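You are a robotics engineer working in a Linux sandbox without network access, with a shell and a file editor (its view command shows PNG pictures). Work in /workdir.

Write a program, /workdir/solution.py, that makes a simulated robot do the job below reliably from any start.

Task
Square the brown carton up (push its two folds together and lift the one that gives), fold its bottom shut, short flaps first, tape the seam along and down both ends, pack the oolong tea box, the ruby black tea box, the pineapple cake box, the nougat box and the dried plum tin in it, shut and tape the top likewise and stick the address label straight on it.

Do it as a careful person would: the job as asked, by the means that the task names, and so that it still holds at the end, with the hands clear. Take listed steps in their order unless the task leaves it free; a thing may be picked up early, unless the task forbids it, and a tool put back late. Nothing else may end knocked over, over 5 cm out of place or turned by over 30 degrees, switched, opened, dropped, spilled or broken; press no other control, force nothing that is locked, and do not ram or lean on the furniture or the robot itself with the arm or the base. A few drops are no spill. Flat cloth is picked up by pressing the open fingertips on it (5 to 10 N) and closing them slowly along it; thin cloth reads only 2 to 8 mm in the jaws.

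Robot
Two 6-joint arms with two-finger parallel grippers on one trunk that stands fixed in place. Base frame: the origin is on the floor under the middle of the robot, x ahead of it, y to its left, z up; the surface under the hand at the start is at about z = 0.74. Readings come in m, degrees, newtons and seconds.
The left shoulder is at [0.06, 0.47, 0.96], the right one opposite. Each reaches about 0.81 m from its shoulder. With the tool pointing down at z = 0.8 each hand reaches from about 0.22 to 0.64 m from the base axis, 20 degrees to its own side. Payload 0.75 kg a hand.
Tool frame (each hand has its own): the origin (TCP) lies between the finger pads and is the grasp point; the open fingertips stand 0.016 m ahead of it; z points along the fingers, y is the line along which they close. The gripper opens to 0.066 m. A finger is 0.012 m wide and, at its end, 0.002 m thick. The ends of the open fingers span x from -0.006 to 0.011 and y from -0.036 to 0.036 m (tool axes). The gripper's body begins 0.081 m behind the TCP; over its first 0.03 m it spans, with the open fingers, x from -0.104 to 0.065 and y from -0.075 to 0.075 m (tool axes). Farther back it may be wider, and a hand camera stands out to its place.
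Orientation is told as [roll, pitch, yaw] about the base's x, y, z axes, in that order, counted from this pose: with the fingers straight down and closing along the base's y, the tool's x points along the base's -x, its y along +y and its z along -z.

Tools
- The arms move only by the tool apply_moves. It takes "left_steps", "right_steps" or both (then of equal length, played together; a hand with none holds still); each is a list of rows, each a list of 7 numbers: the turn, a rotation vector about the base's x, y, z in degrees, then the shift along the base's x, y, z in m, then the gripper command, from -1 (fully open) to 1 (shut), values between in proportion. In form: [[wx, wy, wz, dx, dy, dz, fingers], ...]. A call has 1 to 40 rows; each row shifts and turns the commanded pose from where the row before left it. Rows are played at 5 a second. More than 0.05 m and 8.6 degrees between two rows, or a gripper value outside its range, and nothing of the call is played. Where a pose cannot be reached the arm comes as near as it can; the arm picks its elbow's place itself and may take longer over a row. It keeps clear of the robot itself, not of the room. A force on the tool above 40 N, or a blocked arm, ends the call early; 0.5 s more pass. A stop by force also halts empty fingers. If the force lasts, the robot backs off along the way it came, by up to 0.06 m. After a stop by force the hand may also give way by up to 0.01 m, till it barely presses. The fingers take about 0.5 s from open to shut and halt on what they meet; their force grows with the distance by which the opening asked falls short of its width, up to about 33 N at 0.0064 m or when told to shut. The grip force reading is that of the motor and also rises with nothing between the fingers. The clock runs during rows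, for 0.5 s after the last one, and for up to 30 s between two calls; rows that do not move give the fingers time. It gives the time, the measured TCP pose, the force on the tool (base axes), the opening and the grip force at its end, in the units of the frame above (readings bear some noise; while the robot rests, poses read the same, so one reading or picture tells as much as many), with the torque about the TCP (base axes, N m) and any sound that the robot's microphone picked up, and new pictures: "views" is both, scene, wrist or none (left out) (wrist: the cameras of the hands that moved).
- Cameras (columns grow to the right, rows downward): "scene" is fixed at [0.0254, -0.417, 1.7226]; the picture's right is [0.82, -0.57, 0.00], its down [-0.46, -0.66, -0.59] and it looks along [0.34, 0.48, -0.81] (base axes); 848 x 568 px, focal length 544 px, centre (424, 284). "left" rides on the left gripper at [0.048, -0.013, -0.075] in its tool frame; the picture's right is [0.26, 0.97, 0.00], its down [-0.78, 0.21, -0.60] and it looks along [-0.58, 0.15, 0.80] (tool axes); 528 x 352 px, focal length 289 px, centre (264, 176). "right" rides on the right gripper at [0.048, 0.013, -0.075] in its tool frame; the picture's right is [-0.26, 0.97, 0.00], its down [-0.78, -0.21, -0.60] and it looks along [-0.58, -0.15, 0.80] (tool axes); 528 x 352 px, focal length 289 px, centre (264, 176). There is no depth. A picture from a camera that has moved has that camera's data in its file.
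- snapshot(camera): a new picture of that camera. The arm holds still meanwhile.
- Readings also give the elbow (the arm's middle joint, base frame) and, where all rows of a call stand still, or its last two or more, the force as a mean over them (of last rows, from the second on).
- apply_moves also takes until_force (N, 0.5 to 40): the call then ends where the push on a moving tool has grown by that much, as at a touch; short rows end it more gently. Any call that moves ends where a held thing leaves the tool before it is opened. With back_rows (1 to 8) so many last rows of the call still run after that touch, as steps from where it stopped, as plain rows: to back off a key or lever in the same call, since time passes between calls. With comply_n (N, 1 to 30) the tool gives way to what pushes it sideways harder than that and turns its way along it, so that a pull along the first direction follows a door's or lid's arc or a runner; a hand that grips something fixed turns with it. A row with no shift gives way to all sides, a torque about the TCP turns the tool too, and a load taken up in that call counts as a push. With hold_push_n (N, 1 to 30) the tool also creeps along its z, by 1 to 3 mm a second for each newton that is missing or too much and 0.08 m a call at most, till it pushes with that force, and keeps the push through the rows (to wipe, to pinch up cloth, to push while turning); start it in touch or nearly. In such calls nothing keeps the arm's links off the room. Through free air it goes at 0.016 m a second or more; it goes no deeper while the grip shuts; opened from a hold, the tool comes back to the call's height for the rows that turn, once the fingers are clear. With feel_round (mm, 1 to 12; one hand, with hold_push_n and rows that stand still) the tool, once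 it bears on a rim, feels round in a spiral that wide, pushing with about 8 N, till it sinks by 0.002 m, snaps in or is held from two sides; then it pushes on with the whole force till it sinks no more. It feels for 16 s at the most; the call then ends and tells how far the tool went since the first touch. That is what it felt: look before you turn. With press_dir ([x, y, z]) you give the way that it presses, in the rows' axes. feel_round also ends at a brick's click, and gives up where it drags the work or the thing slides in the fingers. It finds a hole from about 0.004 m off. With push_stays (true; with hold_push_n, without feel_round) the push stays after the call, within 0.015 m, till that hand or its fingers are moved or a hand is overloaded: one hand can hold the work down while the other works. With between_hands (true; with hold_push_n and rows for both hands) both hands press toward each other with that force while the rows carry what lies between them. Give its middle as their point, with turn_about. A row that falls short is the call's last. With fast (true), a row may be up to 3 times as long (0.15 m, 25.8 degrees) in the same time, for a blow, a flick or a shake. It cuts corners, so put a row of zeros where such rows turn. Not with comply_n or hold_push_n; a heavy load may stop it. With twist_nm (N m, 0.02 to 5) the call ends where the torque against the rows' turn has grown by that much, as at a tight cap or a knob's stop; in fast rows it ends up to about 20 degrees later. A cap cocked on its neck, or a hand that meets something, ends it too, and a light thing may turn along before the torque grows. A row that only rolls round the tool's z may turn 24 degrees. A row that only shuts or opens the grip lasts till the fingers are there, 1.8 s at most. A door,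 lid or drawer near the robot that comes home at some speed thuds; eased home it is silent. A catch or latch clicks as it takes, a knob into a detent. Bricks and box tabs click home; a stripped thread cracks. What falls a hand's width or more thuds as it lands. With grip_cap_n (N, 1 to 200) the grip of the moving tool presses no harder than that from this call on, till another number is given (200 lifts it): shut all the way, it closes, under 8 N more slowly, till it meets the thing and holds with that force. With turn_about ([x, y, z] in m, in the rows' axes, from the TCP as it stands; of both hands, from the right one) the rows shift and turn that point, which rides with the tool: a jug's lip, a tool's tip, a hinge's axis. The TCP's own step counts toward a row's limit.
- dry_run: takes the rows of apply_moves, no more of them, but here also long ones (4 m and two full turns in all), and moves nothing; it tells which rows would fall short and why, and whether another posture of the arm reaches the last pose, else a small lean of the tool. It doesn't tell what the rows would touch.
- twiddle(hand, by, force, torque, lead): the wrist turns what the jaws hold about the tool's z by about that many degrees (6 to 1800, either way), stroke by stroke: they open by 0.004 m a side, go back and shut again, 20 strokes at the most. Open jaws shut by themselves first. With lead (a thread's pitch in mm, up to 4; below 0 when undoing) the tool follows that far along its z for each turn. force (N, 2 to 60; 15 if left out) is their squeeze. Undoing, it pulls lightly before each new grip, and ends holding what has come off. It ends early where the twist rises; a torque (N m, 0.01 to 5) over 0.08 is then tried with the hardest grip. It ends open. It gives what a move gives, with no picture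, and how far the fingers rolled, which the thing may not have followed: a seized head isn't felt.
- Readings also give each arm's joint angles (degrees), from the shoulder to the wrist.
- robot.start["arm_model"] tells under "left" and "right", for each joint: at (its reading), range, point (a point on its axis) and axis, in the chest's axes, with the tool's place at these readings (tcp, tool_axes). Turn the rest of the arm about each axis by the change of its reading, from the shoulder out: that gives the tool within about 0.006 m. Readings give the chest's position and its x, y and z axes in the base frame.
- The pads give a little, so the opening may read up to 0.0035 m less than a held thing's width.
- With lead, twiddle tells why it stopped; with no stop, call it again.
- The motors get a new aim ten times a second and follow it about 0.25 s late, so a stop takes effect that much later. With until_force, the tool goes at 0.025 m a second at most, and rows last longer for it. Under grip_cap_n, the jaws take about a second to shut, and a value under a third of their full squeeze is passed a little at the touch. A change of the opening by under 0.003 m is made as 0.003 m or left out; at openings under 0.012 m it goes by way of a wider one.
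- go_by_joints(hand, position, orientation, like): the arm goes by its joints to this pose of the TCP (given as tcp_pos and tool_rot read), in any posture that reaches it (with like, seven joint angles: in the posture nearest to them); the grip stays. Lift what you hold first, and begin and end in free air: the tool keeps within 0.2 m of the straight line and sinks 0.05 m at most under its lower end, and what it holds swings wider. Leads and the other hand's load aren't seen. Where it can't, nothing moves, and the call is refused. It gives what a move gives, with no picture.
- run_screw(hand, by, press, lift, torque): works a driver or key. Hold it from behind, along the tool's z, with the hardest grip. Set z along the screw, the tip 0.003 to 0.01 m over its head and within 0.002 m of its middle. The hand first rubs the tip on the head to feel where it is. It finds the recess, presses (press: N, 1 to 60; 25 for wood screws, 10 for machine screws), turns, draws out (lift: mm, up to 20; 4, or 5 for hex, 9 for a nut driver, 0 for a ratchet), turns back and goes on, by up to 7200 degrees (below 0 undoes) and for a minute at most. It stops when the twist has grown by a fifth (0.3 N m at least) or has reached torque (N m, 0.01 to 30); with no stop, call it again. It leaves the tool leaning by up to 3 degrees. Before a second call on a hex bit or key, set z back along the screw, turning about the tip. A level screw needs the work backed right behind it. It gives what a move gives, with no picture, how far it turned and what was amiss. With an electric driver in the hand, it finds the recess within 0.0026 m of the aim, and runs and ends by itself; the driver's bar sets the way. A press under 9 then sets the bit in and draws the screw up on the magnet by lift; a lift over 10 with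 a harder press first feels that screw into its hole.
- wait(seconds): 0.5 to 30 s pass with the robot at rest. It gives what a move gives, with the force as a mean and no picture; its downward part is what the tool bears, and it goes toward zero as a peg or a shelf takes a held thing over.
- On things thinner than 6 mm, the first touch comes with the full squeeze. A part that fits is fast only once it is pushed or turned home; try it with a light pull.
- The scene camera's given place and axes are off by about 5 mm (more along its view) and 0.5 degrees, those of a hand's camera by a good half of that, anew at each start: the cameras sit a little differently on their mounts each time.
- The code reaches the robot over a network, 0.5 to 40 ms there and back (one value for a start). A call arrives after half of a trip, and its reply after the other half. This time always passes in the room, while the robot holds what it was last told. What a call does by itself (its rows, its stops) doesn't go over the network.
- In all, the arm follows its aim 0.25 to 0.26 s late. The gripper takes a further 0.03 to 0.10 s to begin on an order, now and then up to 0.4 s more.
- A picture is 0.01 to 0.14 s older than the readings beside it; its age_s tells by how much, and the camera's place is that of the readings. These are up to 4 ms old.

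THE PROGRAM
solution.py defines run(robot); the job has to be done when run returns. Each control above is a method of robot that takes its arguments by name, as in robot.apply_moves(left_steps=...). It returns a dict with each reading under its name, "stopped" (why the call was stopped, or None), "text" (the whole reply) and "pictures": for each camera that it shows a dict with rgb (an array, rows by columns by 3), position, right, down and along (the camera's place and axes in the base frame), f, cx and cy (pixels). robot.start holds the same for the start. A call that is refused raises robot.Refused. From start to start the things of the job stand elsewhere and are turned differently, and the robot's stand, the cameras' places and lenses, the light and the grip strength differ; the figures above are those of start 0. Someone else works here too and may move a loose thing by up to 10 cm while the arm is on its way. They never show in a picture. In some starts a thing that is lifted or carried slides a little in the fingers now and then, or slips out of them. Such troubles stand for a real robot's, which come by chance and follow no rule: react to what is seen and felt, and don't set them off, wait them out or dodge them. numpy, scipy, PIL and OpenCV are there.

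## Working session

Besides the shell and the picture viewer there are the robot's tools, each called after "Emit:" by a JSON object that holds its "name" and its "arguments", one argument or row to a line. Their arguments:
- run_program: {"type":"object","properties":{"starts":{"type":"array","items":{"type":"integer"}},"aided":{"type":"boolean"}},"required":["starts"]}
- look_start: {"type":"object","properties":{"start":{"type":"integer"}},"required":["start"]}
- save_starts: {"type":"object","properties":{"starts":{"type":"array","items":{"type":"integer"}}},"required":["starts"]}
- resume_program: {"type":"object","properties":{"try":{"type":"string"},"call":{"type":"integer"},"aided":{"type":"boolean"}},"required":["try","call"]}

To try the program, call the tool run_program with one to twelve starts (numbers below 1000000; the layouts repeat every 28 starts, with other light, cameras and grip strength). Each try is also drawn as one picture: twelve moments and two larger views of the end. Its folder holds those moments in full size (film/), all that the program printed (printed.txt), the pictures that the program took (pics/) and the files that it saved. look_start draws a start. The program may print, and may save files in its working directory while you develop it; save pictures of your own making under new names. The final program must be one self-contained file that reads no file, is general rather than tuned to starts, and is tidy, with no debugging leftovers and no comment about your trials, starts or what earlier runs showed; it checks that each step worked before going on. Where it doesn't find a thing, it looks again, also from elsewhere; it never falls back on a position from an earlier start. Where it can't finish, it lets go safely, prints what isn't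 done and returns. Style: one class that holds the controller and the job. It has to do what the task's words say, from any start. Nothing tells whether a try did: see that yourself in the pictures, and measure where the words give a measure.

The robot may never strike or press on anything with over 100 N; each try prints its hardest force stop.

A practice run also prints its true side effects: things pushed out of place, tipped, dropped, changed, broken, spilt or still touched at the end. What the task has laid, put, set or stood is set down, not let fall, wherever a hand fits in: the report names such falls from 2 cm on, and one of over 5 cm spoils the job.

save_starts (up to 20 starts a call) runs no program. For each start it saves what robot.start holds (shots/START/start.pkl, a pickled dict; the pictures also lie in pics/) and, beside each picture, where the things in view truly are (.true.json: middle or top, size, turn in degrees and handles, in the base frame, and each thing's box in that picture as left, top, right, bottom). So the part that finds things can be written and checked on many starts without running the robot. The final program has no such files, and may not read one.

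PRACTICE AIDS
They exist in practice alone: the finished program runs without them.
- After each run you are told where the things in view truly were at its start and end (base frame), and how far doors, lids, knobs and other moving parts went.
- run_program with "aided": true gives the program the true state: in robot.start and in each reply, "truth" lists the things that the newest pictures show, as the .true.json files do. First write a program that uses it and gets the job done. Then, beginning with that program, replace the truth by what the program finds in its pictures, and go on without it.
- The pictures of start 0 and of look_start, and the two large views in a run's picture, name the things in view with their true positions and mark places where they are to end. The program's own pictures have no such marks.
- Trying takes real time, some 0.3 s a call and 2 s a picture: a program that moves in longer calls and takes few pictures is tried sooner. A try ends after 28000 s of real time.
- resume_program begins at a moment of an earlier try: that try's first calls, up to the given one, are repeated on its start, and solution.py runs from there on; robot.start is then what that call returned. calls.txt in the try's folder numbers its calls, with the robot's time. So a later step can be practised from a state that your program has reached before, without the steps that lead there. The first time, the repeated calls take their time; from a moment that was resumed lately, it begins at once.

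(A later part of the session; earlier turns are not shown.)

View /workdir/v/m.png

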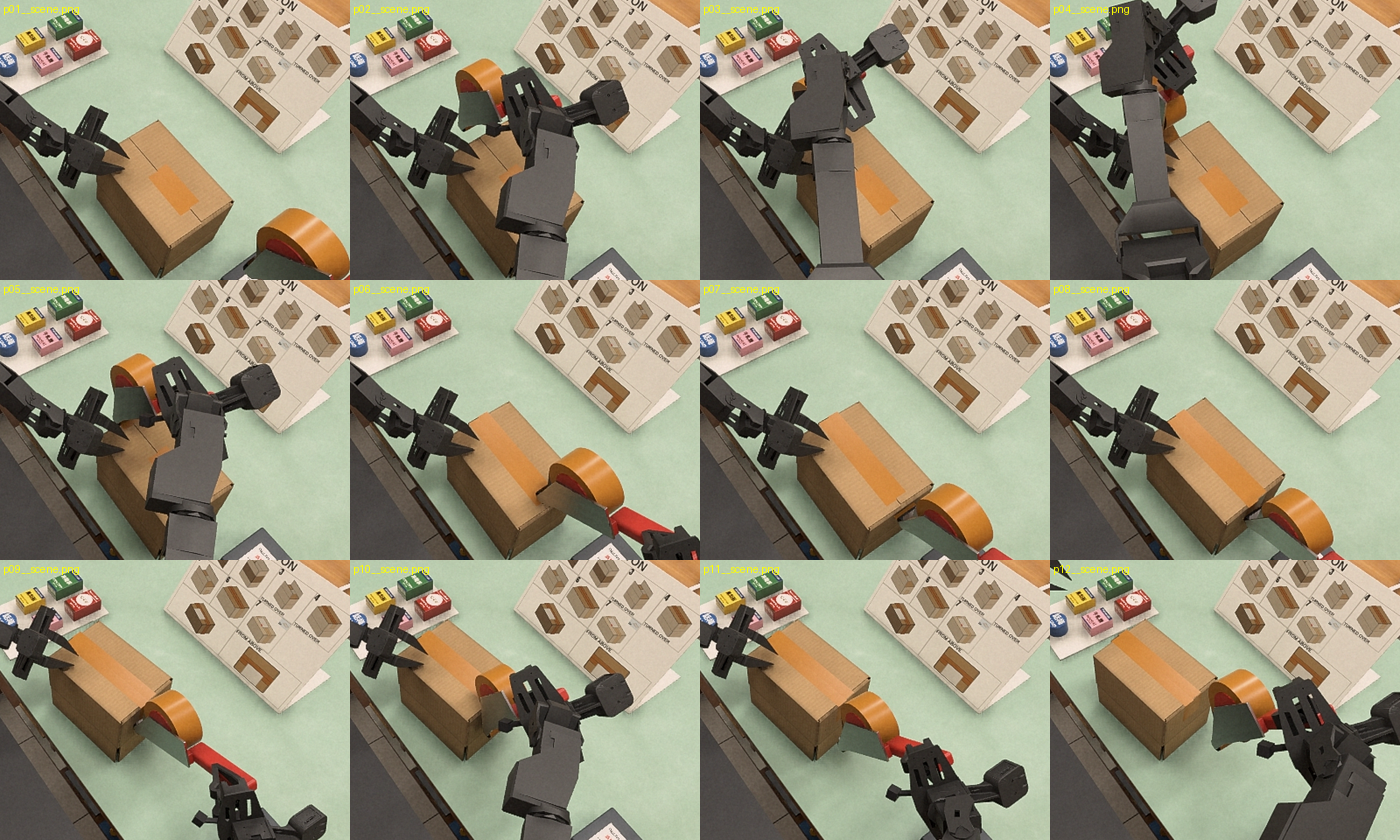

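```bash
cd /workdir && ls && cat build.sh && wc -l src/* dev/*.py && cat src/a_head.py
```

```text
build.sh
crop.py
dev
last.sh
mont.py
pics
runs
shots
show.sh
solution.py
src
start0
v
#!/bin/bash
cd /workdir; cat $(ls src/*.py | sort) > dev/built.py
   217 src/a_head.py
    97 src/b_vision.py
   156 src/b_wfit.py
   237 src/c_ctl.py
   174 src/d_square.py
   194 src/e_fold.py
  1075 dev/built.py
    11 dev/cal.py
    28 dev/colors.py
   106 dev/dev.py
    20 dev/draw.py
    50 dev/errfit.py
    41 dev/fake.py
    14 dev/grip_view.py
   223 dev/lib.py
    18 dev/rect.py
    57 dev/run.py
    79 dev/sfm.py
    62 dev/sim.py
   166 dev/steps.py
    21 dev/t_turn.py
    39 dev/tour.py
     7 dev/truth.py
     7 dev/vf.py
  3099 total
"""Erects a flat carton, tapes its bottom, packs it, tapes its top and labels it."""
import itertools
import re

import cv2
import numpy as np
from scipy import sparse
from scipy.optimize import least_squares
from scipy.spatial.transform import Rotation

HANDS = ("left", "right")
SIDE = {"left": 1, "right": -1}
X, Y, Z = np.eye(3)
TABLE = 0.74

# Arm: link lengths, joint ranges, and the lag of its soft joints (degrees).
UPPER_ARM = np.array([0.06, 0.0, 0.3])
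FOREARM = 0.3
HAND = 0.1998
STRETCH = 0.597
LOW = np.array([-175.0, -104, 2, -175, -105, -175])
HIGH = np.array([175.0, 70, 178, 175, 126, 175])
FRICTION = np.array([0.22, 0.43, 0.50, 0.32, 0.25, 0.27])
FRICTION_PER_NM = np.array([0, 0.085, 0, 0, 0, 0])
SAG_PER_NM = np.array([0, 0.17, 0.09, 0.53, 0.47, 0])
YIELD_PER_NM = np.array([0.36, 0.36, 0.36, 0.8, 0.8, 0.8])
OPEN = 0.066

# Postures of the left arm (mirrored for the right one) that show each joint's error to its camera.
SURVEY = np.array([(15, -30, 145, -105, 45, -95), (-50, 5, 60, -20, 85, -70), (25, 15, 115, -75, 110, -5),
                   (-55, -35, 145, 35, 25, -30), (20, 5, 140, -90, 105, 40), (-55, 5, 65, 30, 105, 55),
                   (25, 10, 110, -60, 90, 85), (-55, 0, 50, 30, 85, 145), (-50, -40, 140, 95, 45, 40),
                   (-45, 15, 55, -10, 80, -80)], float)
# How far the cameras' mounts (left, right, scene: degrees, m) and the joints' zeros (degrees) may be off.
SPREAD = np.r_[np.repeat([0.25, 0.003, 0.25, 0.003, 0.5, 0.006], 3), [1.2, 0.4, 0.5, 2.5, 1.5, 1.8] * 2]
REST = np.array([-5, -25, 115, 0, 90, -5], float)

# Carton: half its inner length and width, its card, and the heights of its walls and flaps.
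HALF_LENGTH, HALF_WIDTH, CARD, WALL, FLAP, LEG = 0.11, 0.075, 0.0035, 0.101, 0.075, 0.0755
FLAT = 2.0
END = HALF_LENGTH + CARD

# Tape gun, in its own frame: where its handle is held, and its nose on the table. Its roller's radius.
GRIP, NOSE, ROLLER = np.array([-0.2246, 0.0323, 0]), np.array([0.008, 0, -0.029]), 0.012
PLAY = 6.5

# Hue range, saturation range and least brightness.
COLOURS = {"card": ((20, 43), (0.24, 0.7), 0.14), "red": ((-12, 13), (0.4, 1), 0.14), "pink": ((-45, 2), (0.15, 0.5), 0.3),
           "green": ((95, 175), (0.29, 1), 0.12), "yellow": ((39, 62), (0.4, 1), 0.2), "blue": ((200, 245), (0.27, 1), 0.14),
           "amber": ((13, 43), (0.2, 1), 0.14), "white": ((0, 360), (0, 0.09), 0.58), "table": ((80, 185), (0.085, 0.28), 0.4)}


class Trouble(Exception):
    """A step did not work out."""


def vec(*values):
    return np.array(values, float)


def unit(v):
    v = np.asarray(v, float)
    return v / np.linalg.norm(v, axis=-1, keepdims=True)


def sin(degrees):
    return np.sin(np.radians(degrees))


def cos(degrees):
    return np.cos(np.radians(degrees))


def wrap(degrees, period=360):
    return (degrees + period / 2) % period - period / 2


def pose(position=(0, 0, 0), axes=None):
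    T = np.eye(4)
    T[:3, 3] = position
    if axes is not None:
        T[:3, :3] = axes
    return T


def shift(x=0.0, y=0.0, z=0.0):
    return pose((x, y, z))


def turn(axis, degrees):
    x, y, z = axis
    K = np.array([[0, -z, y], [z, 0, -x], [-y, x, 0]])
    return pose(axes=np.eye(3) + sin(degrees) * K + (1 - cos(degrees)) * K @ K)


def turn_about(point, axis, degrees):
    return pose(point) @ turn(axis, degrees) @ pose(-np.asarray(point))


def inverse(T):
    return pose(-T[:3, :3].T @ T[:3, 3], T[:3, :3].T)


def apply(T, points):
    return np.asarray(points, float) @ T[:3, :3].T + T[:3, 3]


def yaw_of(T):
    return np.degrees(np.arctan2(T[1, 0], T[0, 0]))


def difference(A, B):
    """Turn (rotation vector, degrees) and shift that lead from pose A to pose B."""
    rotation = Rotation.from_matrix(B[:3, :3] @ A[:3, :3].T).as_rotvec(degrees=True)
    return np.r_[rotation, B[:3, 3] - A[:3, 3]]


def advanced(A, step):
    return pose(A[:3, 3] + step[3:], Rotation.from_rotvec(step[:3], degrees=True).as_matrix() @ A[:3, :3])


def tool(point, along, camera, depth=0.0):
    """Hand pose with the fingers pointing `along`, the camera's side toward `camera`,
    and the point `depth` ahead of the TCP at `point`."""
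    z = unit(along)
    y = unit(np.cross(z, camera))
    return pose(np.asarray(point) - depth * z, np.column_stack([np.cross(y, z), y, z]))


def tip(point, along, camera, press=None):
    """Hand pose with the fingers' end at `point`, or with its leading edge there when moving along `press`."""
    T = tool(point, along, camera, 0.016) @ shift(x=-0.0025)
    return T if press is None else pose(-0.0085 * abs(T[:3, 0] @ press) * press) @ T


def bearing(azimuth, pitch):
    """The direction at this azimuth, pitched down."""
    return vec(cos(azimuth) * cos(pitch), sin(azimuth) * cos(pitch), -sin(pitch))


DOWN = tool((0, 0, 0), -Z, -X)


def links(hand, q):
    """TCP pose, and each joint's axis and a point on it."""
    shoulder = shift(0.06, 0.47 * SIDE[hand], 0.96) @ turn(Z, q[0])
    elbow = shoulder @ turn(Y, q[1]) @ pose(UPPER_ARM) @ turn(Y, q[2])
    wrist = elbow @ shift(z=FOREARM) @ turn(Z, q[3])
    tcp = wrist @ turn(Y, q[4]) @ turn(Z, q[5]) @ shift(z=HAND)
    axes = np.array([Z, shoulder[:3, 1], shoulder[:3, 1], elbow[:3, 2], wrist[:3, 1], tcp[:3, 2]])
    return tcp, axes, np.array([T[:3, 3] for T in (shoulder, shoulder, elbow, wrist, wrist, wrist)])


def forward(hand, q):
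    return links(hand, q)[0]


def postures(hand, T):
    """The two wrist postures for a TCP pose, and how much nearer it is than full stretch."""
    w = T[:3, 3] - HAND * T[:3, 2] - (0.06, 0.47 * SIDE[hand], 0.96)
    upper = np.linalg.norm(UPPER_ARM)
    crank = np.degrees(np.arctan2(UPPER_ARM[0], UPPER_ARM[2]))
    bend = np.degrees(np.arccos(np.clip((w @ w - upper ** 2 - FOREARM ** 2) / (2 * upper * FOREARM), -1, 1)))
    lift = np.degrees(np.arctan2(np.hypot(w[0], w[1]), w[2])
                      - np.arctan2(FOREARM * sin(bend), upper + FOREARM * cos(bend)))
    arm = [np.degrees(np.arctan2(w[1], w[0])), lift - crank, bend + crank]
    M = inverse(turn(Z, arm[0]) @ turn(Y, lift + bend)) @ T
    a, b, c = np.degrees([np.arctan2(M[1, 2], M[0, 2]), np.arccos(np.clip(M[2, 2], -1, 1)),
                          np.arctan2(M[2, 1], -M[2, 0])])
    return [vec(*arm, a, b, c), vec(*arm, wrap(a + 180), -b, wrap(c + 180))], STRETCH - np.linalg.norm(w)


def follow(hand, q, path):
    """Joint angles along closely spaced poses, and the least room that the joints keep (degrees)."""
    angles, room = [], 90.0
    for T in path:
        options, slack = postures(hand, T)
        q = min((q + wrap(o - q) for o in options), key=lambda o: np.abs(o - q).sum())
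        room = min(room, (q - LOW).min(), (HIGH - q).min(), slack * 1000)
        angles.append(q)
    return angles, room


def subdivide(start, goals, step=0.02, angle=5.0):
    path = []
    for goal in goals:
        d = difference(start, goal)
        n = int(max(np.linalg.norm(d[:3]) / angle, np.linalg.norm(d[3:]) / step)) + 1
        path += [advanced(start, d * k / n) for k in range(1, n + 1)]
        start = goal
    return path


def room_along(hand, q, path):
    """The least room along a path from the angles q. A straight wrist counts as a limit, too."""
    angles, room = follow(hand, q, subdivide(forward(hand, q), path))
    return min(room, np.abs(np.array(angles)[:, 4]).min() - 6)


def best_posture(hand, path):
    """The posture at the path's first pose that keeps the most room along the path, and that room."""
    return max(((q, room_along(hand, q, path)) for q in postures(hand, path[0])[0]), key=lambda pair: pair[1])


def easiest(hand, options, path_for):
    """The first of the options whose path leaves the arm ample room, or else the one that leaves the most."""
    return max(options, key=lambda option: min(best_posture(hand, path_for(option))[1], 12))


def gravity_torques(hand, q):
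    tcp, axes, points = links(hand, q)
    masses = [(1, (points[1] + points[2]) / 2, 0.8), (2, (points[2] + points[3]) / 2, 0.8),
              (4, apply(tcp, (0, 0, -0.16)), 0.4), (5, apply(tcp, (-0.012, 0, -0.105)), 0.6)]
    return sum((np.cross(at - points, -9.8 * kg * Z) * axes).sum(1) * (np.arange(6) <= last)
               for last, at, kg in masses)
```

```bash
cd /workdir && cat src/b_vision.py src/b_wfit.py
```

```text
# ---------------------------------------------------------------------- cameras
# A view is a dict: rgb, pose (camera to base), f and centre (pixels).


def camera_pose(picture):
    axes = np.column_stack([picture["right"], picture["down"], picture["along"]])
    return pose(picture["position"], Rotation.from_matrix(axes).as_matrix())


def project(view, points):
    """Pixels of points, and their depth."""
    local = apply(inverse(view["pose"]), points)
    return view["centre"] + view["f"] * local[..., :2] / np.maximum(local[..., 2:], 0.01), local[..., 2]


def sight(view, pixels):
    """Directions in which pixels look."""
    flat = (np.asarray(pixels, float) - view["centre"]) / view["f"]
    return unit(np.concatenate([flat, np.ones_like(flat[..., :1])], -1) @ view["pose"][:3, :3].T)


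def feature_tracks(views):
    """Features seen in three or more views: each sighting's view, feature and pixel."""
    sift, pixels, marks = cv2.SIFT_create(1500, contrastThreshold=0.02), [], []
    for view in views:
        lit = cv2.dilate(view["rgb"].max(2), np.ones((9, 9))) > 90
        keys, found = sift.detectAndCompute(cv2.cvtColor(view["rgb"], cv2.COLOR_RGB2GRAY), np.uint8(lit))
        pixels.append(np.array([key.pt for key in keys]) - 0.25)
        marks.append(np.sqrt(found / found.sum(1, keepdims=True)))
    first, pairs = np.cumsum([0] + [len(p) for p in pixels]), []
    for i, j in itertools.combinations(range(len(views)), 2):
        likeness = marks[i] @ marks[j].T
        a, b = np.arange(len(likeness)), likeness.argmax(1)
        second, best = np.partition(likeness, -2, 1)[:, -2:].T
        across = unit(np.cross(sight(views[i], pixels[i]), views[j]["pose"][:3, 3] - views[i]["pose"][:3, 3]))
        keep = ((likeness.argmax(0)[b] == a) & (1 - best < 0.6 * (1 - second))
                & (np.abs((across * sight(views[j], pixels[j][b])).sum(1)) < 0.2)
                & (np.linalg.norm(pixels[i] - pixels[j][b], axis=1) > 6))
        a, b = a[keep], b[keep]
        if len(a) >= 12:
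            flat = [(pixels[k][n] - views[k]["centre"]) / views[k]["f"] for k, n in ((i, a), (j, b))]
            agree = cv2.findEssentialMat(*flat, np.eye(3), cv2.RANSAC, 0.999, 0.0035)[1]
            if agree is not None and agree.sum() >= 12:
                pairs.append(np.c_[first[i] + a, first[j] + b][agree.ravel() > 0])
    if not pairs:
        raise Trouble("the cameras find nothing to calibrate on")
    pairs = np.concatenate(pairs)
    graph = sparse.coo_matrix((np.ones(len(pairs)), tuple(pairs.T)), shape=(first[-1], first[-1]))
    feature = sparse.csgraph.connected_components(graph, directed=False)[1]
    keep = np.bincount(feature)[feature] >= 3
    seen_in = np.repeat(np.arange(len(views)), np.diff(first))
    return seen_in[keep], np.unique(feature[keep], return_inverse=True)[1], np.concatenate(pixels)[keep]


def bundle(views, cameras, spread):
    """Bundle adjustment of the errors (zero, give or take `spread`) that `cameras` turns into the views' poses.
    Returns them with their covariance."""
    seen_in, feature, pixels = feature_tracks(views)
    f = np.array([view["f"] for view in views])[seen_in, None]
    flat = (pixels - np.array([view["centre"] for view in views])[seen_in]) / f
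    n, errors = len(views), np.zeros(len(spread))
    per_feature = sparse.csr_matrix((np.ones(len(feature)), (feature, np.arange(len(feature)))))
    play = np.tile([0.08, 0.08, 0.08, 0.0006, 0.0006, 0.0006], n)
    wobble, poses = np.zeros(6 * n), cameras(errors)
    basis = np.array([np.concatenate([difference(a, b) for a, b in zip(poses, cameras(0.1 * step))])
                      for step in np.diag(spread)]).T / 0.1
    basis = np.c_[basis, np.diag(play)]
    for scale in (30, 30, 20, 15, 10, 7, 5, 3, 2, 1.5, 1, 1, 0.8, 0.8, 0.8, 0.8):
        poses = np.array([advanced(T, w) for T, w in zip(cameras(errors), wobble.reshape(n, 6))])[seen_in]
        axes, eyes = poses[:, :3, :3], poses[:, :3, 3]
        if scale == 30:
            rays = unit(np.einsum("nij,nj->ni", axes, np.c_[flat, np.ones(len(flat))]))
            off = np.eye(3) - rays[:, :, None] * rays[:, None, :]
            points = np.linalg.solve((per_feature @ off.reshape(-1, 9)).reshape(-1, 3, 3) + 1e-6 * np.eye(3),
                                     (per_feature @ np.einsum("nij,nj->ni", off, eyes))[..., None])[..., 0]
        offset = points[feature] - eyes
        local = np.einsum("nji,nj->ni", axes, offset)
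        depth = np.maximum(local[:, 2:], 0.05)
        miss = (local[:, :2] / depth - flat) * f
        weight = (local[:, 2:] > 0.15) / scale / (1 + (miss ** 2).sum(1, keepdims=True) / scale ** 2)
        by_point = axes.transpose(0, 2, 1)[:, :2] - (local[:, :2] / depth)[:, :, None] * axes[:, None, :, 2]
        by_point *= (weight * f / depth)[:, :, None]
        by_view = np.zeros((len(feature), 2, n, 6))
        by_view[np.arange(len(feature)), :, seen_in] = np.dstack(
            [np.radians(np.cross(by_point, offset[:, None])), -by_point])
        rows = np.dstack([by_view.reshape(-1, 2, 6 * n), (weight * miss)[:, :, None]])
        mixed = (per_feature @ (by_point.transpose(0, 2, 1) @ rows).reshape(len(rows), -1)).reshape(len(points), 3, -1)
        own = (per_feature @ (by_point.transpose(0, 2, 1) @ by_point).reshape(-1, 9)).reshape(-1, 3, 3)
        solved = np.linalg.solve(own + np.eye(3) * (10 + 1e-5 * np.einsum("nii->n", own))[:, None, None], mixed)
        normal = np.tensordot(rows, rows, ((0, 1), (0, 1))) - np.tensordot(mixed, solved, ((0, 1), (0, 1)))
        covariance = np.linalg.inv(basis.T @ normal[:-1, :-1] @ basis + np.eye(basis.shape[1]))
        step = -covariance @ (basis.T @ normal[:-1, -1] + np.r_[errors / spread, wobble / play])
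        points -= solved @ np.r_[basis @ step, 1]
        errors, wobble = errors + spread * step[:len(spread)], wobble + play * step[len(spread):]
    return errors, covariance[:len(spread), :len(spread)] * np.outer(spread, spread)


def hsv_of(view):
    smooth = cv2.GaussianBlur(np.float32(view["rgb"]) / 255, (0, 0), 0.6)
    return cv2.split(cv2.cvtColor(smooth, cv2.COLOR_RGB2HSV))


def evidence(view, colours):
    """Per pixel: 1 for one of these colours, -1 for another, 0 where the dark robot may be in the way."""
    h, s, v = hsv_of(view)
    result = np.float32((v < 0.12) | (v < 0.42) & (s < 0.25)) - 1
    for name in colours:
        (h0, h1), (s0, s1), v0 = COLOURS[name]
        result[((h - h0) % 360 <= h1 - h0) & (s >= s0) & (s <= s1) & (v >= v0)] = 1
    if colours[0] in ("white", "table"):
        result[result == 0] = -0.6
    return result


def outlines(view, parts):
    """Pixels of the convex parts' corners, and for each part the corners that make its outline."""
    pixels = np.float32(project(view, np.concatenate(parts))[0].clip(-3000, 3000))
    ends = np.cumsum([len(part) for part in parts])
    return pixels, [end - len(part) + cv2.convexHull(pixels[end - len(part):end], returnPoints=False)[:, 0]
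                    for part, end in zip(parts, ends)]


def silhouette(view, parts, shrink=1):
    pixels, hulls = outlines(view, parts)
    mask = np.zeros(np.array(view["rgb"].shape[:2]) // shrink, np.uint8)
    for hull in hulls:
        cv2.fillConvexPoly(mask, np.int32(((pixels[hull] + 0.5) / shrink - 0.5) * 16), 1, cv2.LINE_8, 4)
    return mask


def sample(image, pixels):
    return cv2.remap(image, np.float32(pixels), None, cv2.INTER_LINEAR, borderValue=0)


def edge_misses(view, image, shapes, reach):
    """How far out the seen edge lies along the outline of shapes[0] (nan: none there), and how far out
    each further shape moves that outline. Hidden stretches are left out."""
    pixels, hulls = outlines(view, shapes[0])
    a, b = np.concatenate(hulls), np.concatenate([np.roll(hull, -1) for hull in hulls])
    counts = np.int32(np.linalg.norm(pixels[b] - pixels[a], axis=1).clip(0, 600) / 4 + 0.5)
    t = np.concatenate([(np.arange(n) + 0.5) / max(n, 1) for n in counts])[:, None]
    a, b = np.repeat(a, counts), np.repeat(b, counts)
    if not len(a):
        return np.zeros(0), np.zeros((0, len(shapes) - 1))
    at, out = pixels[a] * (1 - t) + pixels[b] * t, unit(pixels[b] - pixels[a])[:, ::-1] * (1, -1)
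    steps = np.arange(-reach - 2.5, reach + 2.6, 0.5)
    lines = at[:, None] + steps[:, None] * out[:, None]
    profile, model = sample(image, lines), sample(np.float32(silhouette(view, shapes[0])), lines)
    free = np.where(steps > 0, np.cumsum((model > 0.5) & (steps > 1.7), 1) == 0, True)
    rise = np.cumsum(profile * free, 1)
    step = 2 * rise[:, 5:-5] - rise[:, :-10] - rise[:, 10:]
    best = (step + 0.1 * rise[:, 5:-5] - 0.02 * np.abs(steps[5:-5])).argmax(1)
    n = np.arange(len(best))
    miss = steps[5 + best] + 0.25 * (rise[n, best + 10] - rise[n, best] + 1)
    miss[step[n, best] < 5.5] = np.nan
    middle = len(steps) // 2
    keep = free[:, middle + 5] & ((np.abs(profile[:, [middle - 5, middle + 5]]).min(1) > 0.5) | np.isfinite(miss))
    moved = np.array([project(view, np.concatenate(shape))[0] - pixels for shape in shapes[1:]])
    return miss[keep], ((moved[:, a] * (1 - t) + moved[:, b] * t) * out).sum(2).T[keep]


def fit(views, colours, shape, guess, spread, search=True):
    """The values, about guess +- spread, with which the convex parts shape(values) best cover these colours.
    Also returns the share of the outline that lies on an edge, and the values' uncertainty."""
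    guess, spread = np.array(guess, float), np.array(spread, float)
    images = [evidence(view, colours) for view in views]
    z = np.zeros(len(guess))
    if search:
        small = [cv2.resize(image, None, fx=0.25, fy=0.25, interpolation=cv2.INTER_AREA) for image in images]
        random, width = np.random.default_rng(0), np.full(len(z), 0.6)

        def cover(candidate):
            parts = shape(guess + spread * candidate)
            return sum((image + 0.5 * (image < 0) * -image)[silhouette(view, parts, 4) > 0].sum()
                       * (np.linalg.norm(parts[0][0] - view["pose"][:3, 3]) / view["f"])
                       for view, image in zip(views, small))

        best = z[None]
        for n in (400, 150, 100, 100):
            best = np.r_[best, best[random.integers(len(best), size=n)] + width * random.normal(size=(n, len(z)))]
            best = best.clip(-1.3, 1.3)
            best = best[np.argsort([-cover(candidate) for candidate in best])[:6]]
            width = width * 0.45
        z = best[0]
    for reach in (14, 14, 10, 10, 7, 5, 4, 3, 3):
        shapes = [shape(guess + spread * (z + 0.01 * step)) for step in np.eye(len(z) + 1, len(z), -1)]
        miss, moves = map(np.concatenate, zip(*(edge_misses(*pair, shapes, reach) for pair in zip(views, images))))
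        found = np.isfinite(miss)
        miss, moves = miss[found], moves[found] * 100
        step = np.zeros(len(z))
        for scale in (reach / 2, reach / 3, reach / 4):
            weight = 0.2 / scale / (1 + ((miss - moves @ step) / scale) ** 2) ** 2
            covariance = np.linalg.inv(moves.T * weight @ moves + np.eye(len(z)))
            step = covariance @ (moves.T * weight @ miss - z)
        z = z + step
    share = (np.abs(miss - moves @ step) < 1.5).sum() / (len(found) + 10)
    return guess + spread * z, share, spread * np.sqrt(np.diag(covariance))


# ---------------------------------------------------------------------- the things' shapes


def block(xs, ys, zs):
    return np.array(list(itertools.product(xs, ys, zs)), float)


def drum(x, y, radius, zs):
    return np.array([(x + radius * cos(a), y + radius * sin(a), z) for a in range(0, 360, 20) for z in zs])


def placed(x, y, yaw, z=0.0):
    return shift(x, y, z) @ turn(Z, yaw)


def corners(skew):
    """The carton's inner corners about its middle: the ends of the front, left, back and right wall."""
    x, y = HALF_WIDTH * sin(skew), HALF_WIDTH * cos(skew)
    return vec((-x, y - HALF_LENGTH, 0), (-x, y + HALF_LENGTH, 0), (x, HALF_LENGTH - y, 0), (x, -HALF_LENGTH - y, 0))


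def carton(skew, upper, legs):
    """The standing carton about its foot. upper: its upper flaps' angles; legs: it stands on its lower flaps."""
    ring, top = corners(skew), (LEG if legs else 0.0) + WALL
    parts = []
    for a, b, angle in zip(ring, np.roll(ring, -1, 0), upper):
        along = unit(b - a)
        out = vec(-along[1], along[0], 0)
        up, face = cos(angle) * Z - sin(angle) * out, cos(angle) * out + sin(angle) * Z
        parts.append(np.array([end + CARD * t * out + z * Z for end in (a, b) for t in (0, 1) for z in (0, top)]))
        parts.append(np.array([end + top * Z + CARD / 2 * out + r * up + CARD * t * face
                               for end in (a + 0.002 * along, b - 0.002 * along) for t in (-0.5, 0.5) for r in (0, FLAP)]))
    return parts


def lying(x, y, yaw, skew):
    """The frame of the carton's foot while it lies on its front wall, whose middle is at x, y."""
    return placed(x, y, yaw) @ shift(LEG + WALL / 2, -HALF_WIDTH * cos(skew),
                                     TABLE + CARD + HALF_WIDTH * sin(skew)) @ turn(Y, -90)


def moved(T, parts):
    return [apply(T, part) for part in parts]


def gun(T):
    """The tape gun's red handle and amber roll. Its frame: on the roller, x toward the nose, y toward the roll."""
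    return moved(T, [block((-0.288, -0.1633), (0.0223, 0.0423), (-0.014, 0.014)), drum(-0.1025, 0.0602, 0.0545, (-0.024, 0.024))])


def label(T):
    return moved(T, [block((-0.057, 0.057), (-0.038, 0.038), (0,))])
```

```bash
cd /workdir && cat src/c_ctl.py
```

```text
class Job:
    """The controller and the job. Poses are true ones; the joints' zero errors are taken out here."""

    def __init__(self, robot):
        self.robot = robot
        self.reading = robot.start
        self.zero = {hand: np.zeros(6) for hand in HANDS}
        self.trim = {hand: np.zeros(6) for hand in HANDS}
        self.heading = {hand: np.zeros(6) for hand in HANDS}
        self.opening = {hand: OPEN for hand in HANDS}
        self.sent = {hand: self.read_pose(hand) for hand in HANDS}
        self.plan = {hand: self.joints(hand) for hand in HANDS}
        self.mount = {}

    # ------------------------------------------------------------------ motion

    def call(self, name, **arguments):
        reply = getattr(self.robot, name)(**arguments)
        if "time_s" in reply:
            self.reading = reply
        return reply

    @staticmethod
    def joint_signs(hand):
        return vec(-1, 1, 1, -1, 1, -1) if hand == "left" else np.ones(6)

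    def read_pose(self, hand):
        rotation = Rotation.from_euler("xyz", self.reading[hand + "_tool_rot"], degrees=True)
        return pose(self.reading[hand + "_tcp_pos"], rotation.as_matrix() @ DOWN[:3, :3])

    def joints(self, hand):
        rough = np.delete(self.reading[hand + "_joint angles"], 2) * self.joint_signs(hand)
        fine = follow(hand, rough, [self.read_pose(hand)])[0][0]
        return (fine if np.abs(fine - rough).max() < 1 else rough) + self.zero[hand]

    def where(self, hand):
        return forward(hand, self.joints(hand))

    def aim(self, hand):
        return forward(hand, self.plan[hand])

    def width(self, hand):
        return self.reading[hand + "_gripper_width"]

    def command(self, hand, q, previous):
        """The pose to ask for so that the soft, rubbing joints come to rest at the angles q."""
        moving = np.abs(q - previous) > 0.01
        self.heading[hand] = np.where(moving, np.sign(q - previous), self.heading[hand])
        torque = gravity_torques(hand, q)
        lead = self.heading[hand] * (FRICTION + FRICTION_PER_NM * np.abs(torque)) - SAG_PER_NM * torque
        return forward(hand, q - self.zero[hand] + lead + self.trim[hand])

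    def pressing(self, hand, T, force):
        """The pose to go to so that the fingers' end, held back at T, presses with this force."""
        q = follow(hand, self.plan[hand], subdivide(self.aim(hand), [T]))[0][-1]
        _, axes, points = links(hand, q)
        return forward(hand, q + YIELD_PER_NM * (np.cross(axes, apply(T, 0.016 * Z) - points) @ force))

    def move(self, left=None, right=None, speed=0.12, spin=30.0, dwell=0, **options):
        """Takes the hands through their poses in step."""
        goals = {hand: [g] if isinstance(g, np.ndarray) else list(g)
                 for hand, g in zip(HANDS, (left, right)) if g is not None}
        paths = {hand: [self.aim(hand)] for hand in goals}
        for leg in range(max(map(len, goals.values()))):
            starts = {hand: path[-1] for hand, path in paths.items()}
            steps = {hand: difference(starts[hand], g[min(leg, len(g) - 1)]) for hand, g in goals.items()}
            seconds = max(max(np.linalg.norm(s[:3]) / spin, np.linalg.norm(s[3:]) / speed) for s in steps.values())
            n = int(5 * seconds) + 1
            for hand, path in paths.items():
                path += [advanced(starts[hand], steps[hand] * k / n) for k in range(1, n + 1)]
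        angles = {}
        for hand, path in paths.items():
            angles[hand], room = follow(hand, self.plan[hand], path[1:])
            if room < -3:
                raise Trouble(f"the {hand} hand cannot reach")
            angles[hand] += angles[hand][-1:] * dwell
        self.play(angles, **options)

    def play(self, angles, **options):
        """Plays joint angles as rows, splitting what is too long for one row."""
        marks = {hand: [(self.sent[hand], self.plan[hand])] for hand in angles}
        for row in zip(*angles.values()):
            row = {hand: (marks[hand][-1][1], q) for hand, q in zip(angles, row)}
            for part in np.linspace(0, 1, 2 + int(max(np.abs(b - a).max() for a, b in row.values()) / 12))[1:]:
                ends = {hand: a + part * (b - a) for hand, (a, b) in row.items()}
                starts = {hand: marks[hand][-1] for hand in row}
                steps = {hand: difference(starts[hand][0], self.command(hand, q, starts[hand][1]))
                         for hand, q in ends.items()}
                n = 1 + int(max(max(np.linalg.norm(s[:3]) / 8.4, np.linalg.norm(s[3:]) / 0.049) for s in steps.values()))
                for hand, q in ends.items():
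                    marks[hand] += [(advanced(starts[hand][0], steps[hand] * k / n), q) for k in range(1, n + 1)]
        for first in range(0, len(next(iter(marks.values()))) - 1, 40):
            parts = {hand: m[first:first + 41] for hand, m in marks.items()}
            rows = {hand + "_steps": [[*difference(a[0], b[0]).tolist(), 1 - 2 * self.opening[hand] / OPEN]
                                      for a, b in zip(part, part[1:])] for hand, part in parts.items()}
            reply = self.call("apply_moves", **rows, **options)
            short = [hand for hand in parts if f"{hand} hand out of reach" in reply["text"]]
            for hand, part in parts.items():
                self.sent[hand], self.plan[hand] = part[-1]
                if reply["stopped"] or hand in short or np.abs(self.joints(hand) - self.plan[hand]).max() > 40:
                    self.rejoin(hand, [mark[0] for mark in part], reply["stopped"] or "")
            if reply["stopped"] or short:
                raise Trouble(reply["stopped"] or f"the {short[0]} hand is out of reach")

    def rejoin(self, hand, commands, why):
        """After a call that ended early, takes up the pose that the robot now holds as its command."""
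        self.plan[hand] = self.joints(hand)
        self.sent[hand] = self.read_pose(hand)
        row = re.search(r"row (\d+)", why)
        if row and "row's line" in why:
            last = min(int(row.group(1)), len(commands) - 1)
            line = subdivide(commands[max(last - 3, 0)], commands[max(last - 2, 1):last + 1], 0.0005)
            self.sent[hand] = min(line, key=lambda T: np.linalg.norm(T[:3, 3] - self.sent[hand][:3, 3]))

    def settle(self, *hands, within=0.002):
        """Trims the commands until hands in free air rest where they are meant to."""
        for _ in range(3):
            off = [hand for hand in hands if np.linalg.norm(difference(self.where(hand), self.aim(hand))[3:]) > within]
            if not off:
                return
            for hand in off:
                error = np.clip(self.plan[hand] - self.joints(hand), -2, 2)
                lagging = (error * self.heading[hand] >= 0) | (np.abs(error) < 0.1)
                self.trim[hand] = self.trim[hand] + np.where(lagging, error, 0.5 * error)
                self.heading[hand] = np.where(lagging, self.heading[hand], np.sign(error))
            self.play({hand: [self.plan[hand]] for hand in off})

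    def jaws(self, left=None, right=None, **options):
        openings = {hand: o for hand, o in zip(HANDS, (left, right)) if o is not None}
        self.opening.update(openings)
        self.play({hand: [self.plan[hand]] * 3 for hand in openings}, **options)

    def swing(self, hand, q):
        """Goes by the joints to the angles q."""
        self.trim[hand] = np.zeros(6)
        goal = self.command(hand, q, self.plan[hand])
        euler = Rotation.from_matrix(goal[:3, :3] @ DOWN[:3, :3].T).as_euler("xyz", degrees=True)
        self.call("go_by_joints", hand=hand, position=goal[:3, 3].tolist(), orientation=euler.tolist(),
                  like=np.insert(q * self.joint_signs(hand), 2, 0).tolist())
        self.sent[hand], self.plan[hand] = goal, q

    def glide(self, left=None, right=None, **options):
        """Takes the arms evenly to these joint angles (the right arm's are given as the left one's mirror image)."""
        goals = {hand: q * (1 if hand == "left" else self.joint_signs("left"))
                 for hand, q in zip(HANDS, (left, right)) if q is not None}
        n = 2 + int(max(np.abs(q - self.plan[hand]).max() for hand, q in goals.items()) / 8)
        self.play({hand: [*np.linspace(self.plan[hand], q, n)[1:], q, q] for hand, q in goals.items()}, **options)

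    def travel(self, left=None, right=None):
        """Takes the hands through free air to their paths' first poses, in postures that suit the rest."""
        straight = {}
        for hand, path in zip(HANDS, (left, right)):
            if path is not None:
                q, most = best_posture(hand, path)
                if room_along(hand, self.plan[hand], path) > min(6, most - 1):
                    straight[hand] = path[0]
                else:
                    self.swing(hand, q)
        if straight:
            self.move(**straight, speed=0.2, spin=38)

    def park(self, *hands):
        self.travel(**{hand: [forward(hand, REST * self.joint_signs(hand) * self.joint_signs("left"))] for hand in hands})

    # ------------------------------------------------------------------ seeing

    def view(self, camera):
        picture = self.call("snapshot", camera=camera)["pictures"][camera]
        if camera not in self.mount:
            carrier = self.read_pose(camera) if camera in HANDS else pose()
            self.mount[camera] = inverse(carrier) @ camera_pose(picture)
        view = dict(camera=camera, rgb=picture["rgb"], f=picture["f"], pose=self.mount[camera],
                    centre=vec(picture["cx"], picture["cy"]) - 0.5)
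        if camera in HANDS:
            view.update(joints=self.joints(camera), pose=self.where(camera) @ self.mount[camera])
        return view

    def survey(self):
        self.glide(REST, REST)
        views = []
        for k in range(len(SURVEY)):
            self.glide(SURVEY[k], SURVEY[k ^ 1])
            views += [self.view(hand) for hand in HANDS]
        self.glide(REST, REST)
        return views + [self.view("scene")]

    def calibrate(self, views):
        """Finds the joints' zero errors and the cameras' true places from pictures of the room."""
        def unpack(errors):
            parts = errors.reshape(5, 6)
            return (dict(zip(HANDS, parts[3:])),
                    {name: advanced(self.mount[name], e) for name, e in zip((*HANDS, "scene"), parts)})

        def cameras(errors):
            zero, mount = unpack(errors)
            return [forward(v["camera"], v["joints"] + zero[v["camera"]]) @ mount[v["camera"]]
                    if "joints" in v else mount["scene"] for v in views]

        errors, covariance = bundle(views, cameras, SPREAD)
        for view, T in zip(views, cameras(errors)):
            view["pose"] = T
        self.zero, self.mount = unpack(errors)
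        for hand in HANDS:
            self.plan[hand] = self.plan[hand] + self.zero[hand]

    def watching(self, hand, target, distance, pitch, swerve=0):
        """A pose from which the hand's camera sees the target clear of the fingers."""
        azimuth = np.degrees(np.arctan2(target[1] - 0.47 * SIDE[hand], target[0] - 0.06)) + swerve
        along, right = bearing(azimuth, pitch - 10), bearing(azimuth + 90, 0)
        camera = pose(target - distance * bearing(azimuth, pitch), np.column_stack([right, np.cross(along, right), along]))
        return camera @ inverse(self.mount[hand])

    def looks(self, target, hands=HANDS, distance=0.45):
        """Yields more and more views of the target, from ever new places."""
        views = []
        for pitch, swerve, more in ((54, 0, 0), (64, 25, -0.03), (48, -25, 0.03)):
            poses = {}
            for hand, back in itertools.product(hands, (2, 1, 0)):
                path = [self.watching(hand, target, distance + more + 0.03 * back, pitch - 7 * back, swerve * SIDE[hand])]
                if best_posture(hand, path)[1] > 3:
                    poses[hand] = path
            if poses:
                self.opening.update(dict.fromkeys(poses, OPEN))
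                self.travel(**poses)
                self.jaws(**dict.fromkeys(poses, OPEN))
            views = views + [self.view(camera) for camera in (*poses, "scene")]
            yield views

    def locate(self, name, looks, colours, shape, guess, spread, within=0.003, least=0.5):
        """Fits the shape to views, taking further ones until it fits well and its first values are certain."""
        for views in looks:
            for widen in (1, 2.5):
                values, share, doubt = fit(views, colours, shape, guess, widen * np.array(spread))
                if share > least and doubt[:2].max() < within:
                    return values
        raise Trouble(f"the {name} is not to be seen")
```

```bash
cd /workdir && cat src/d_square.py
```

```text
    # ------------------------------------------------------------------ the job: finding the things

    def get_ready(self):
        views = self.survey()
        self.calibrate(views)
        middle = vec(0.45, 0.05, TABLE)

        def again(target):
            return itertools.chain([views], self.looks(target))

        flat = carton(FLAT, [0] * 4, True)
        x, y, yaw = self.locate("carton", again(middle), ["card"], lambda p: moved(lying(*p, FLAT), flat),
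                                (0.47, 0.1, 0), (0.12, 0.2, 25))
        self.edge = self.locate("table's edge", again(middle), ["table"],
                                lambda p: [block((p[0], 0.7), (y - 0.5, y + 0.4), (TABLE,))], [x - 0.2], [0.07], least=0.1)[0]
        self.gun_home = self.see_gun(again(vec(x, y - 0.37, TABLE)), placed(x + 0.15, y - 0.42, 0), 0.1)
        self.lane = y - HALF_WIDTH
        self.box, self.skew, self.lean = placed(x, y, yaw), FLAT, {}

    def see_lying_carton(self):
        x, y = self.box[:2, 3]
        x, y, yaw, self.skew = self.locate(
            "carton", self.looks(vec(x, y - 0.06, TABLE + 0.03)), ["card"],
            lambda p: moved(lying(*p), carton(p[3], [0] * 4, True)),
            (x, y, yaw_of(self.box), self.skew), (0.05, 0.05, 10, 2 if self.skew < 5 else 15))
        self.box = placed(x, y, yaw)

    def see_carton(self, looks=None, loose=12):
        """Updates the standing carton's place, skew and upper flaps."""
        x, y = self.box[:2, 3]
        found = self.locate("carton", looks or self.looks(vec(x, y, self.top() - 0.02)), ["card"],
                            lambda p: moved(placed(*p[:3], TABLE), carton(p[3], p[4:], self.legs)),
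                            (x, y, yaw_of(self.box), self.skew, *self.flaps), (0.025, 0.025, 8, 0.1 + loose / 2, *[0.1 + loose] * 4))
        self.box, self.skew, self.flaps = placed(*found[:3]), found[3], found[4:]

    def see_gun(self, looks, guess, spread=0.05):
        found = self.locate("tape gun", looks, ["red", "amber"], lambda p: gun(placed(*p, TABLE + 0.029) @ pose(-GRIP)),
                            (*apply(guess, GRIP)[:2], yaw_of(guess)), (spread, spread, 20), least=0.4)
        return placed(*found, TABLE + 0.029) @ pose(-GRIP)

    def top(self):
        """The height of the shut flaps' outer face."""
        return TABLE + WALL + (LEG + 0.002 if self.legs else 0.004)

    # ------------------------------------------------------------------ the job: squaring up

    def open_out(self):
        """Pushes the flat carton's folds together and lifts the right one until the walls stand."""
        self.see_lying_carton()
        F, low = self.box, vec(-0.02, HALF_LENGTH, TABLE + CARD)

        def finger(hand, point, lean):
            return F @ pose(point) @ turn(Y, -15) @ tip((0, 0, 0), bearing(-90 * SIDE[hand], 90 - lean), -X)

        def diagonal(angle):
            return vec(0, -2 * HALF_LENGTH - 2 * HALF_WIDTH * cos(angle), 2 * HALF_WIDTH * sin(angle))

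        def pushing(angle, force):
            push = F[:3, :3] @ unit(diagonal(angle)) * force
            fold = low + (0, -np.interp(angle, (56, 66, 80), (0.006, 0.085, 0.1)), 0)
            rise, lean = np.interp(angle, (48, 56, 90), (-0.001, 0.008, 0.018)), np.interp(angle, (48, 90), (22, 48))
            left = finger("left", fold + (0, 0.002, rise), lean)
            right = finger("right", fold + diagonal(angle) - (0, 0.004, 0.005 + 0.005 * sin(angle)), 10)
            return dict(left=self.pressing("left", left, push * (1, 1, 0) - 3 * Z * (angle < 30)),
                        right=self.pressing("right", right, -push))

        def span():
            return np.linalg.norm(apply(self.where("left"), 0.016 * Z) - apply(self.where("right"), 0.016 * Z))

        def beside(height):
            return dict(left=finger("left", low + (0, 0.011, height), 10),
                        right=finger("right", low + diagonal(self.skew) + (0, -0.019, height - 0.003), 5))

        self.opening.update(left=0, right=0)
        self.travel(**{hand: [T, beside(0)[hand]] for hand, T in beside(0.12).items()})
        self.move(**beside(0.02), speed=0.1)
        self.settle(*HANDS)
        self.move(**beside(0), speed=0.04)
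        force = 19
        self.move(**pushing(self.skew, 3), speed=0.04)
        self.move(**pushing(self.skew, force), speed=0.04)
        extra = span() - np.linalg.norm(diagonal(self.skew))
        for angle in (a for a in (14, 26, 38, 48, 56, 66, 78, 90) if a > self.skew):
            for _ in range(3):
                self.move(**pushing(angle, force), speed=0.05)
                excess = span() - extra - np.linalg.norm(diagonal(angle))
                force = np.clip(force + 300 * excess, 5, 25 if angle < 50 else 18)
                if excess < 0.005:
                    break
            if not -0.03 < excess < 0.015:
                break
        for back, part in ((78, 0.8), (66, 0.6), (56, 0.4), (48, 0.2), (38, 0)):
            if back < angle:
                self.move(**pushing(back, force * part), speed=0.07)
        clear = {hand: F @ shift(y=0.012 * SIDE[hand]) @ inverse(F) @ T for hand, T in pushing(28, 0).items()}
        self.move(**{hand: [T, shift(z=0.14) @ T] for hand, T in clear.items()}, speed=0.08)
        self.box, self.skew = F @ shift(y=-0.02), 38
        self.see_lying_carton()
        if self.skew < 20:
            raise Trouble("the carton did not give")

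    @staticmethod
    def pinching(hand, box, skew, lean):
        """The pose that pinches a long upper flap of the carton, whose foot has this pose."""
        point = SIDE[hand] * vec(HALF_WIDTH * sin(skew) + CARD / 2, 0.058 - HALF_WIDTH * cos(skew), 0)
        return box @ tool(point + (LEG + WALL + FLAP - 0.024) * Z, bearing(-90 * SIDE[hand], 90 - lean), SIDE[hand] * Y)

    def stand_up(self):
        """Takes the opened carton by its back bottom flap and stands it on its top flaps."""
        skew, depth = self.skew, HALF_WIDTH * sin(self.skew) + CARD
        start = lying(*self.box[:2, 3], yaw_of(self.box), skew) @ shift(x=-depth)
        goal = placed(self.edge + 0.13, np.clip(0.02, self.lane - 0.06, self.lane + 0.02), 0, TABLE) @ shift(x=-depth)
        step = difference(start @ turn(Y, 90), goal)

        def tipped(angle, lift, lean):
            part = max(0, angle - 20) / 70
            foot = shift(z=lift) @ advanced(start @ turn(Y, 90), step * part) @ turn(Y, angle - 90) @ shift(x=depth)
            return self.pinching("left", foot, skew, lean)

        def path(lean):
            axes = tipped(20, 0, lean)[:3, :3]
            entering = [pose(tipped(angle, 0, lean)[:3, 3] + out * start[:3, 2] + up * Z, axes)
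                        for angle, out, up in ((0, 0.045, 0.13), (0, 0.045, 0), (0, 0, 0), (14, 0, 0))]
            return entering + [tipped(angle, 0.012, lean) for angle in range(20, 91, 10)] + [tipped(90, 0.001, lean)]

        self.lean["left"] = easiest("left", (28, 24, 33, 38, 52, 57), path)
        way = path(self.lean["left"])
        self.opening["left"] = 0.05
        self.park("right")
        self.travel(left=way)
        self.move(left=way[1])
        self.settle("left")
        self.move(left=way[2:4], speed=0.06)
        self.jaws(left=0)
        if not 0.0008 < self.width("left") < 0.012:
            raise Trouble("the fingers missed the carton's flap")
        self.move(left=way[4:], speed=0.08, spin=22)
        self.box, self.legs, self.flaps = placed(*goal[:2, 3], 0) @ shift(x=depth), True, np.zeros(4)

    def overbend(self, to, place):
        """Shears the standing carton past square, so that it springs back to square, and sets it at place."""
        def pins(hand, lean):
            skews = [*np.linspace(self.skew, to, 10), *np.linspace(to, 90, 5)[1:]]
            poses = [self.pinching(hand, shift(z=TABLE + 0.002) @ box, skew, lean)
                     for box, skew in [*zip(itertools.repeat(self.box), skews), (place, 90)]]
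            return [shift(0, 0.03 * SIDE[hand], 0.08) @ poses[0], *poses, shift(z=0.08) @ poses[-1]]

        def through(part, **options):
            self.move(**{hand: pins(hand, self.lean[hand])[part] for hand in HANDS}, **options)

        free = [hand for hand in HANDS if self.opening[hand] > 0]
        for hand in free:
            self.lean[hand], self.opening[hand] = easiest(hand, (28, 35, 42, 48), lambda lean: pins(hand, lean)), 0.05
        self.travel(**{hand: pins(hand, self.lean[hand]) for hand in free})
        through(slice(1, 2), speed=0.08)
        self.jaws(left=0, right=0)
        if not all(0.0008 < self.width(hand) < 0.012 for hand in HANDS):
            raise Trouble("the fingers missed the carton's flaps")
        through(slice(2, 11), speed=0.07, dwell=10)
        through(slice(11, 16), speed=0.07)
        self.settle(*HANDS, within=0.004)
        self.jaws(left=0.025, right=0.025)
        through(slice(16, 17), speed=0.1)
        self.box, self.skew = place, 90
        self.see_carton()

    def square_up(self):
        self.open_out()
        self.stand_up()
        self.overbend(143, self.folding_place())

    def folding_place(self):
        return placed(max(0.385, self.edge + 0.1), np.clip(0.04, self.lane - 0.07, self.lane + 0.08), 0)
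```

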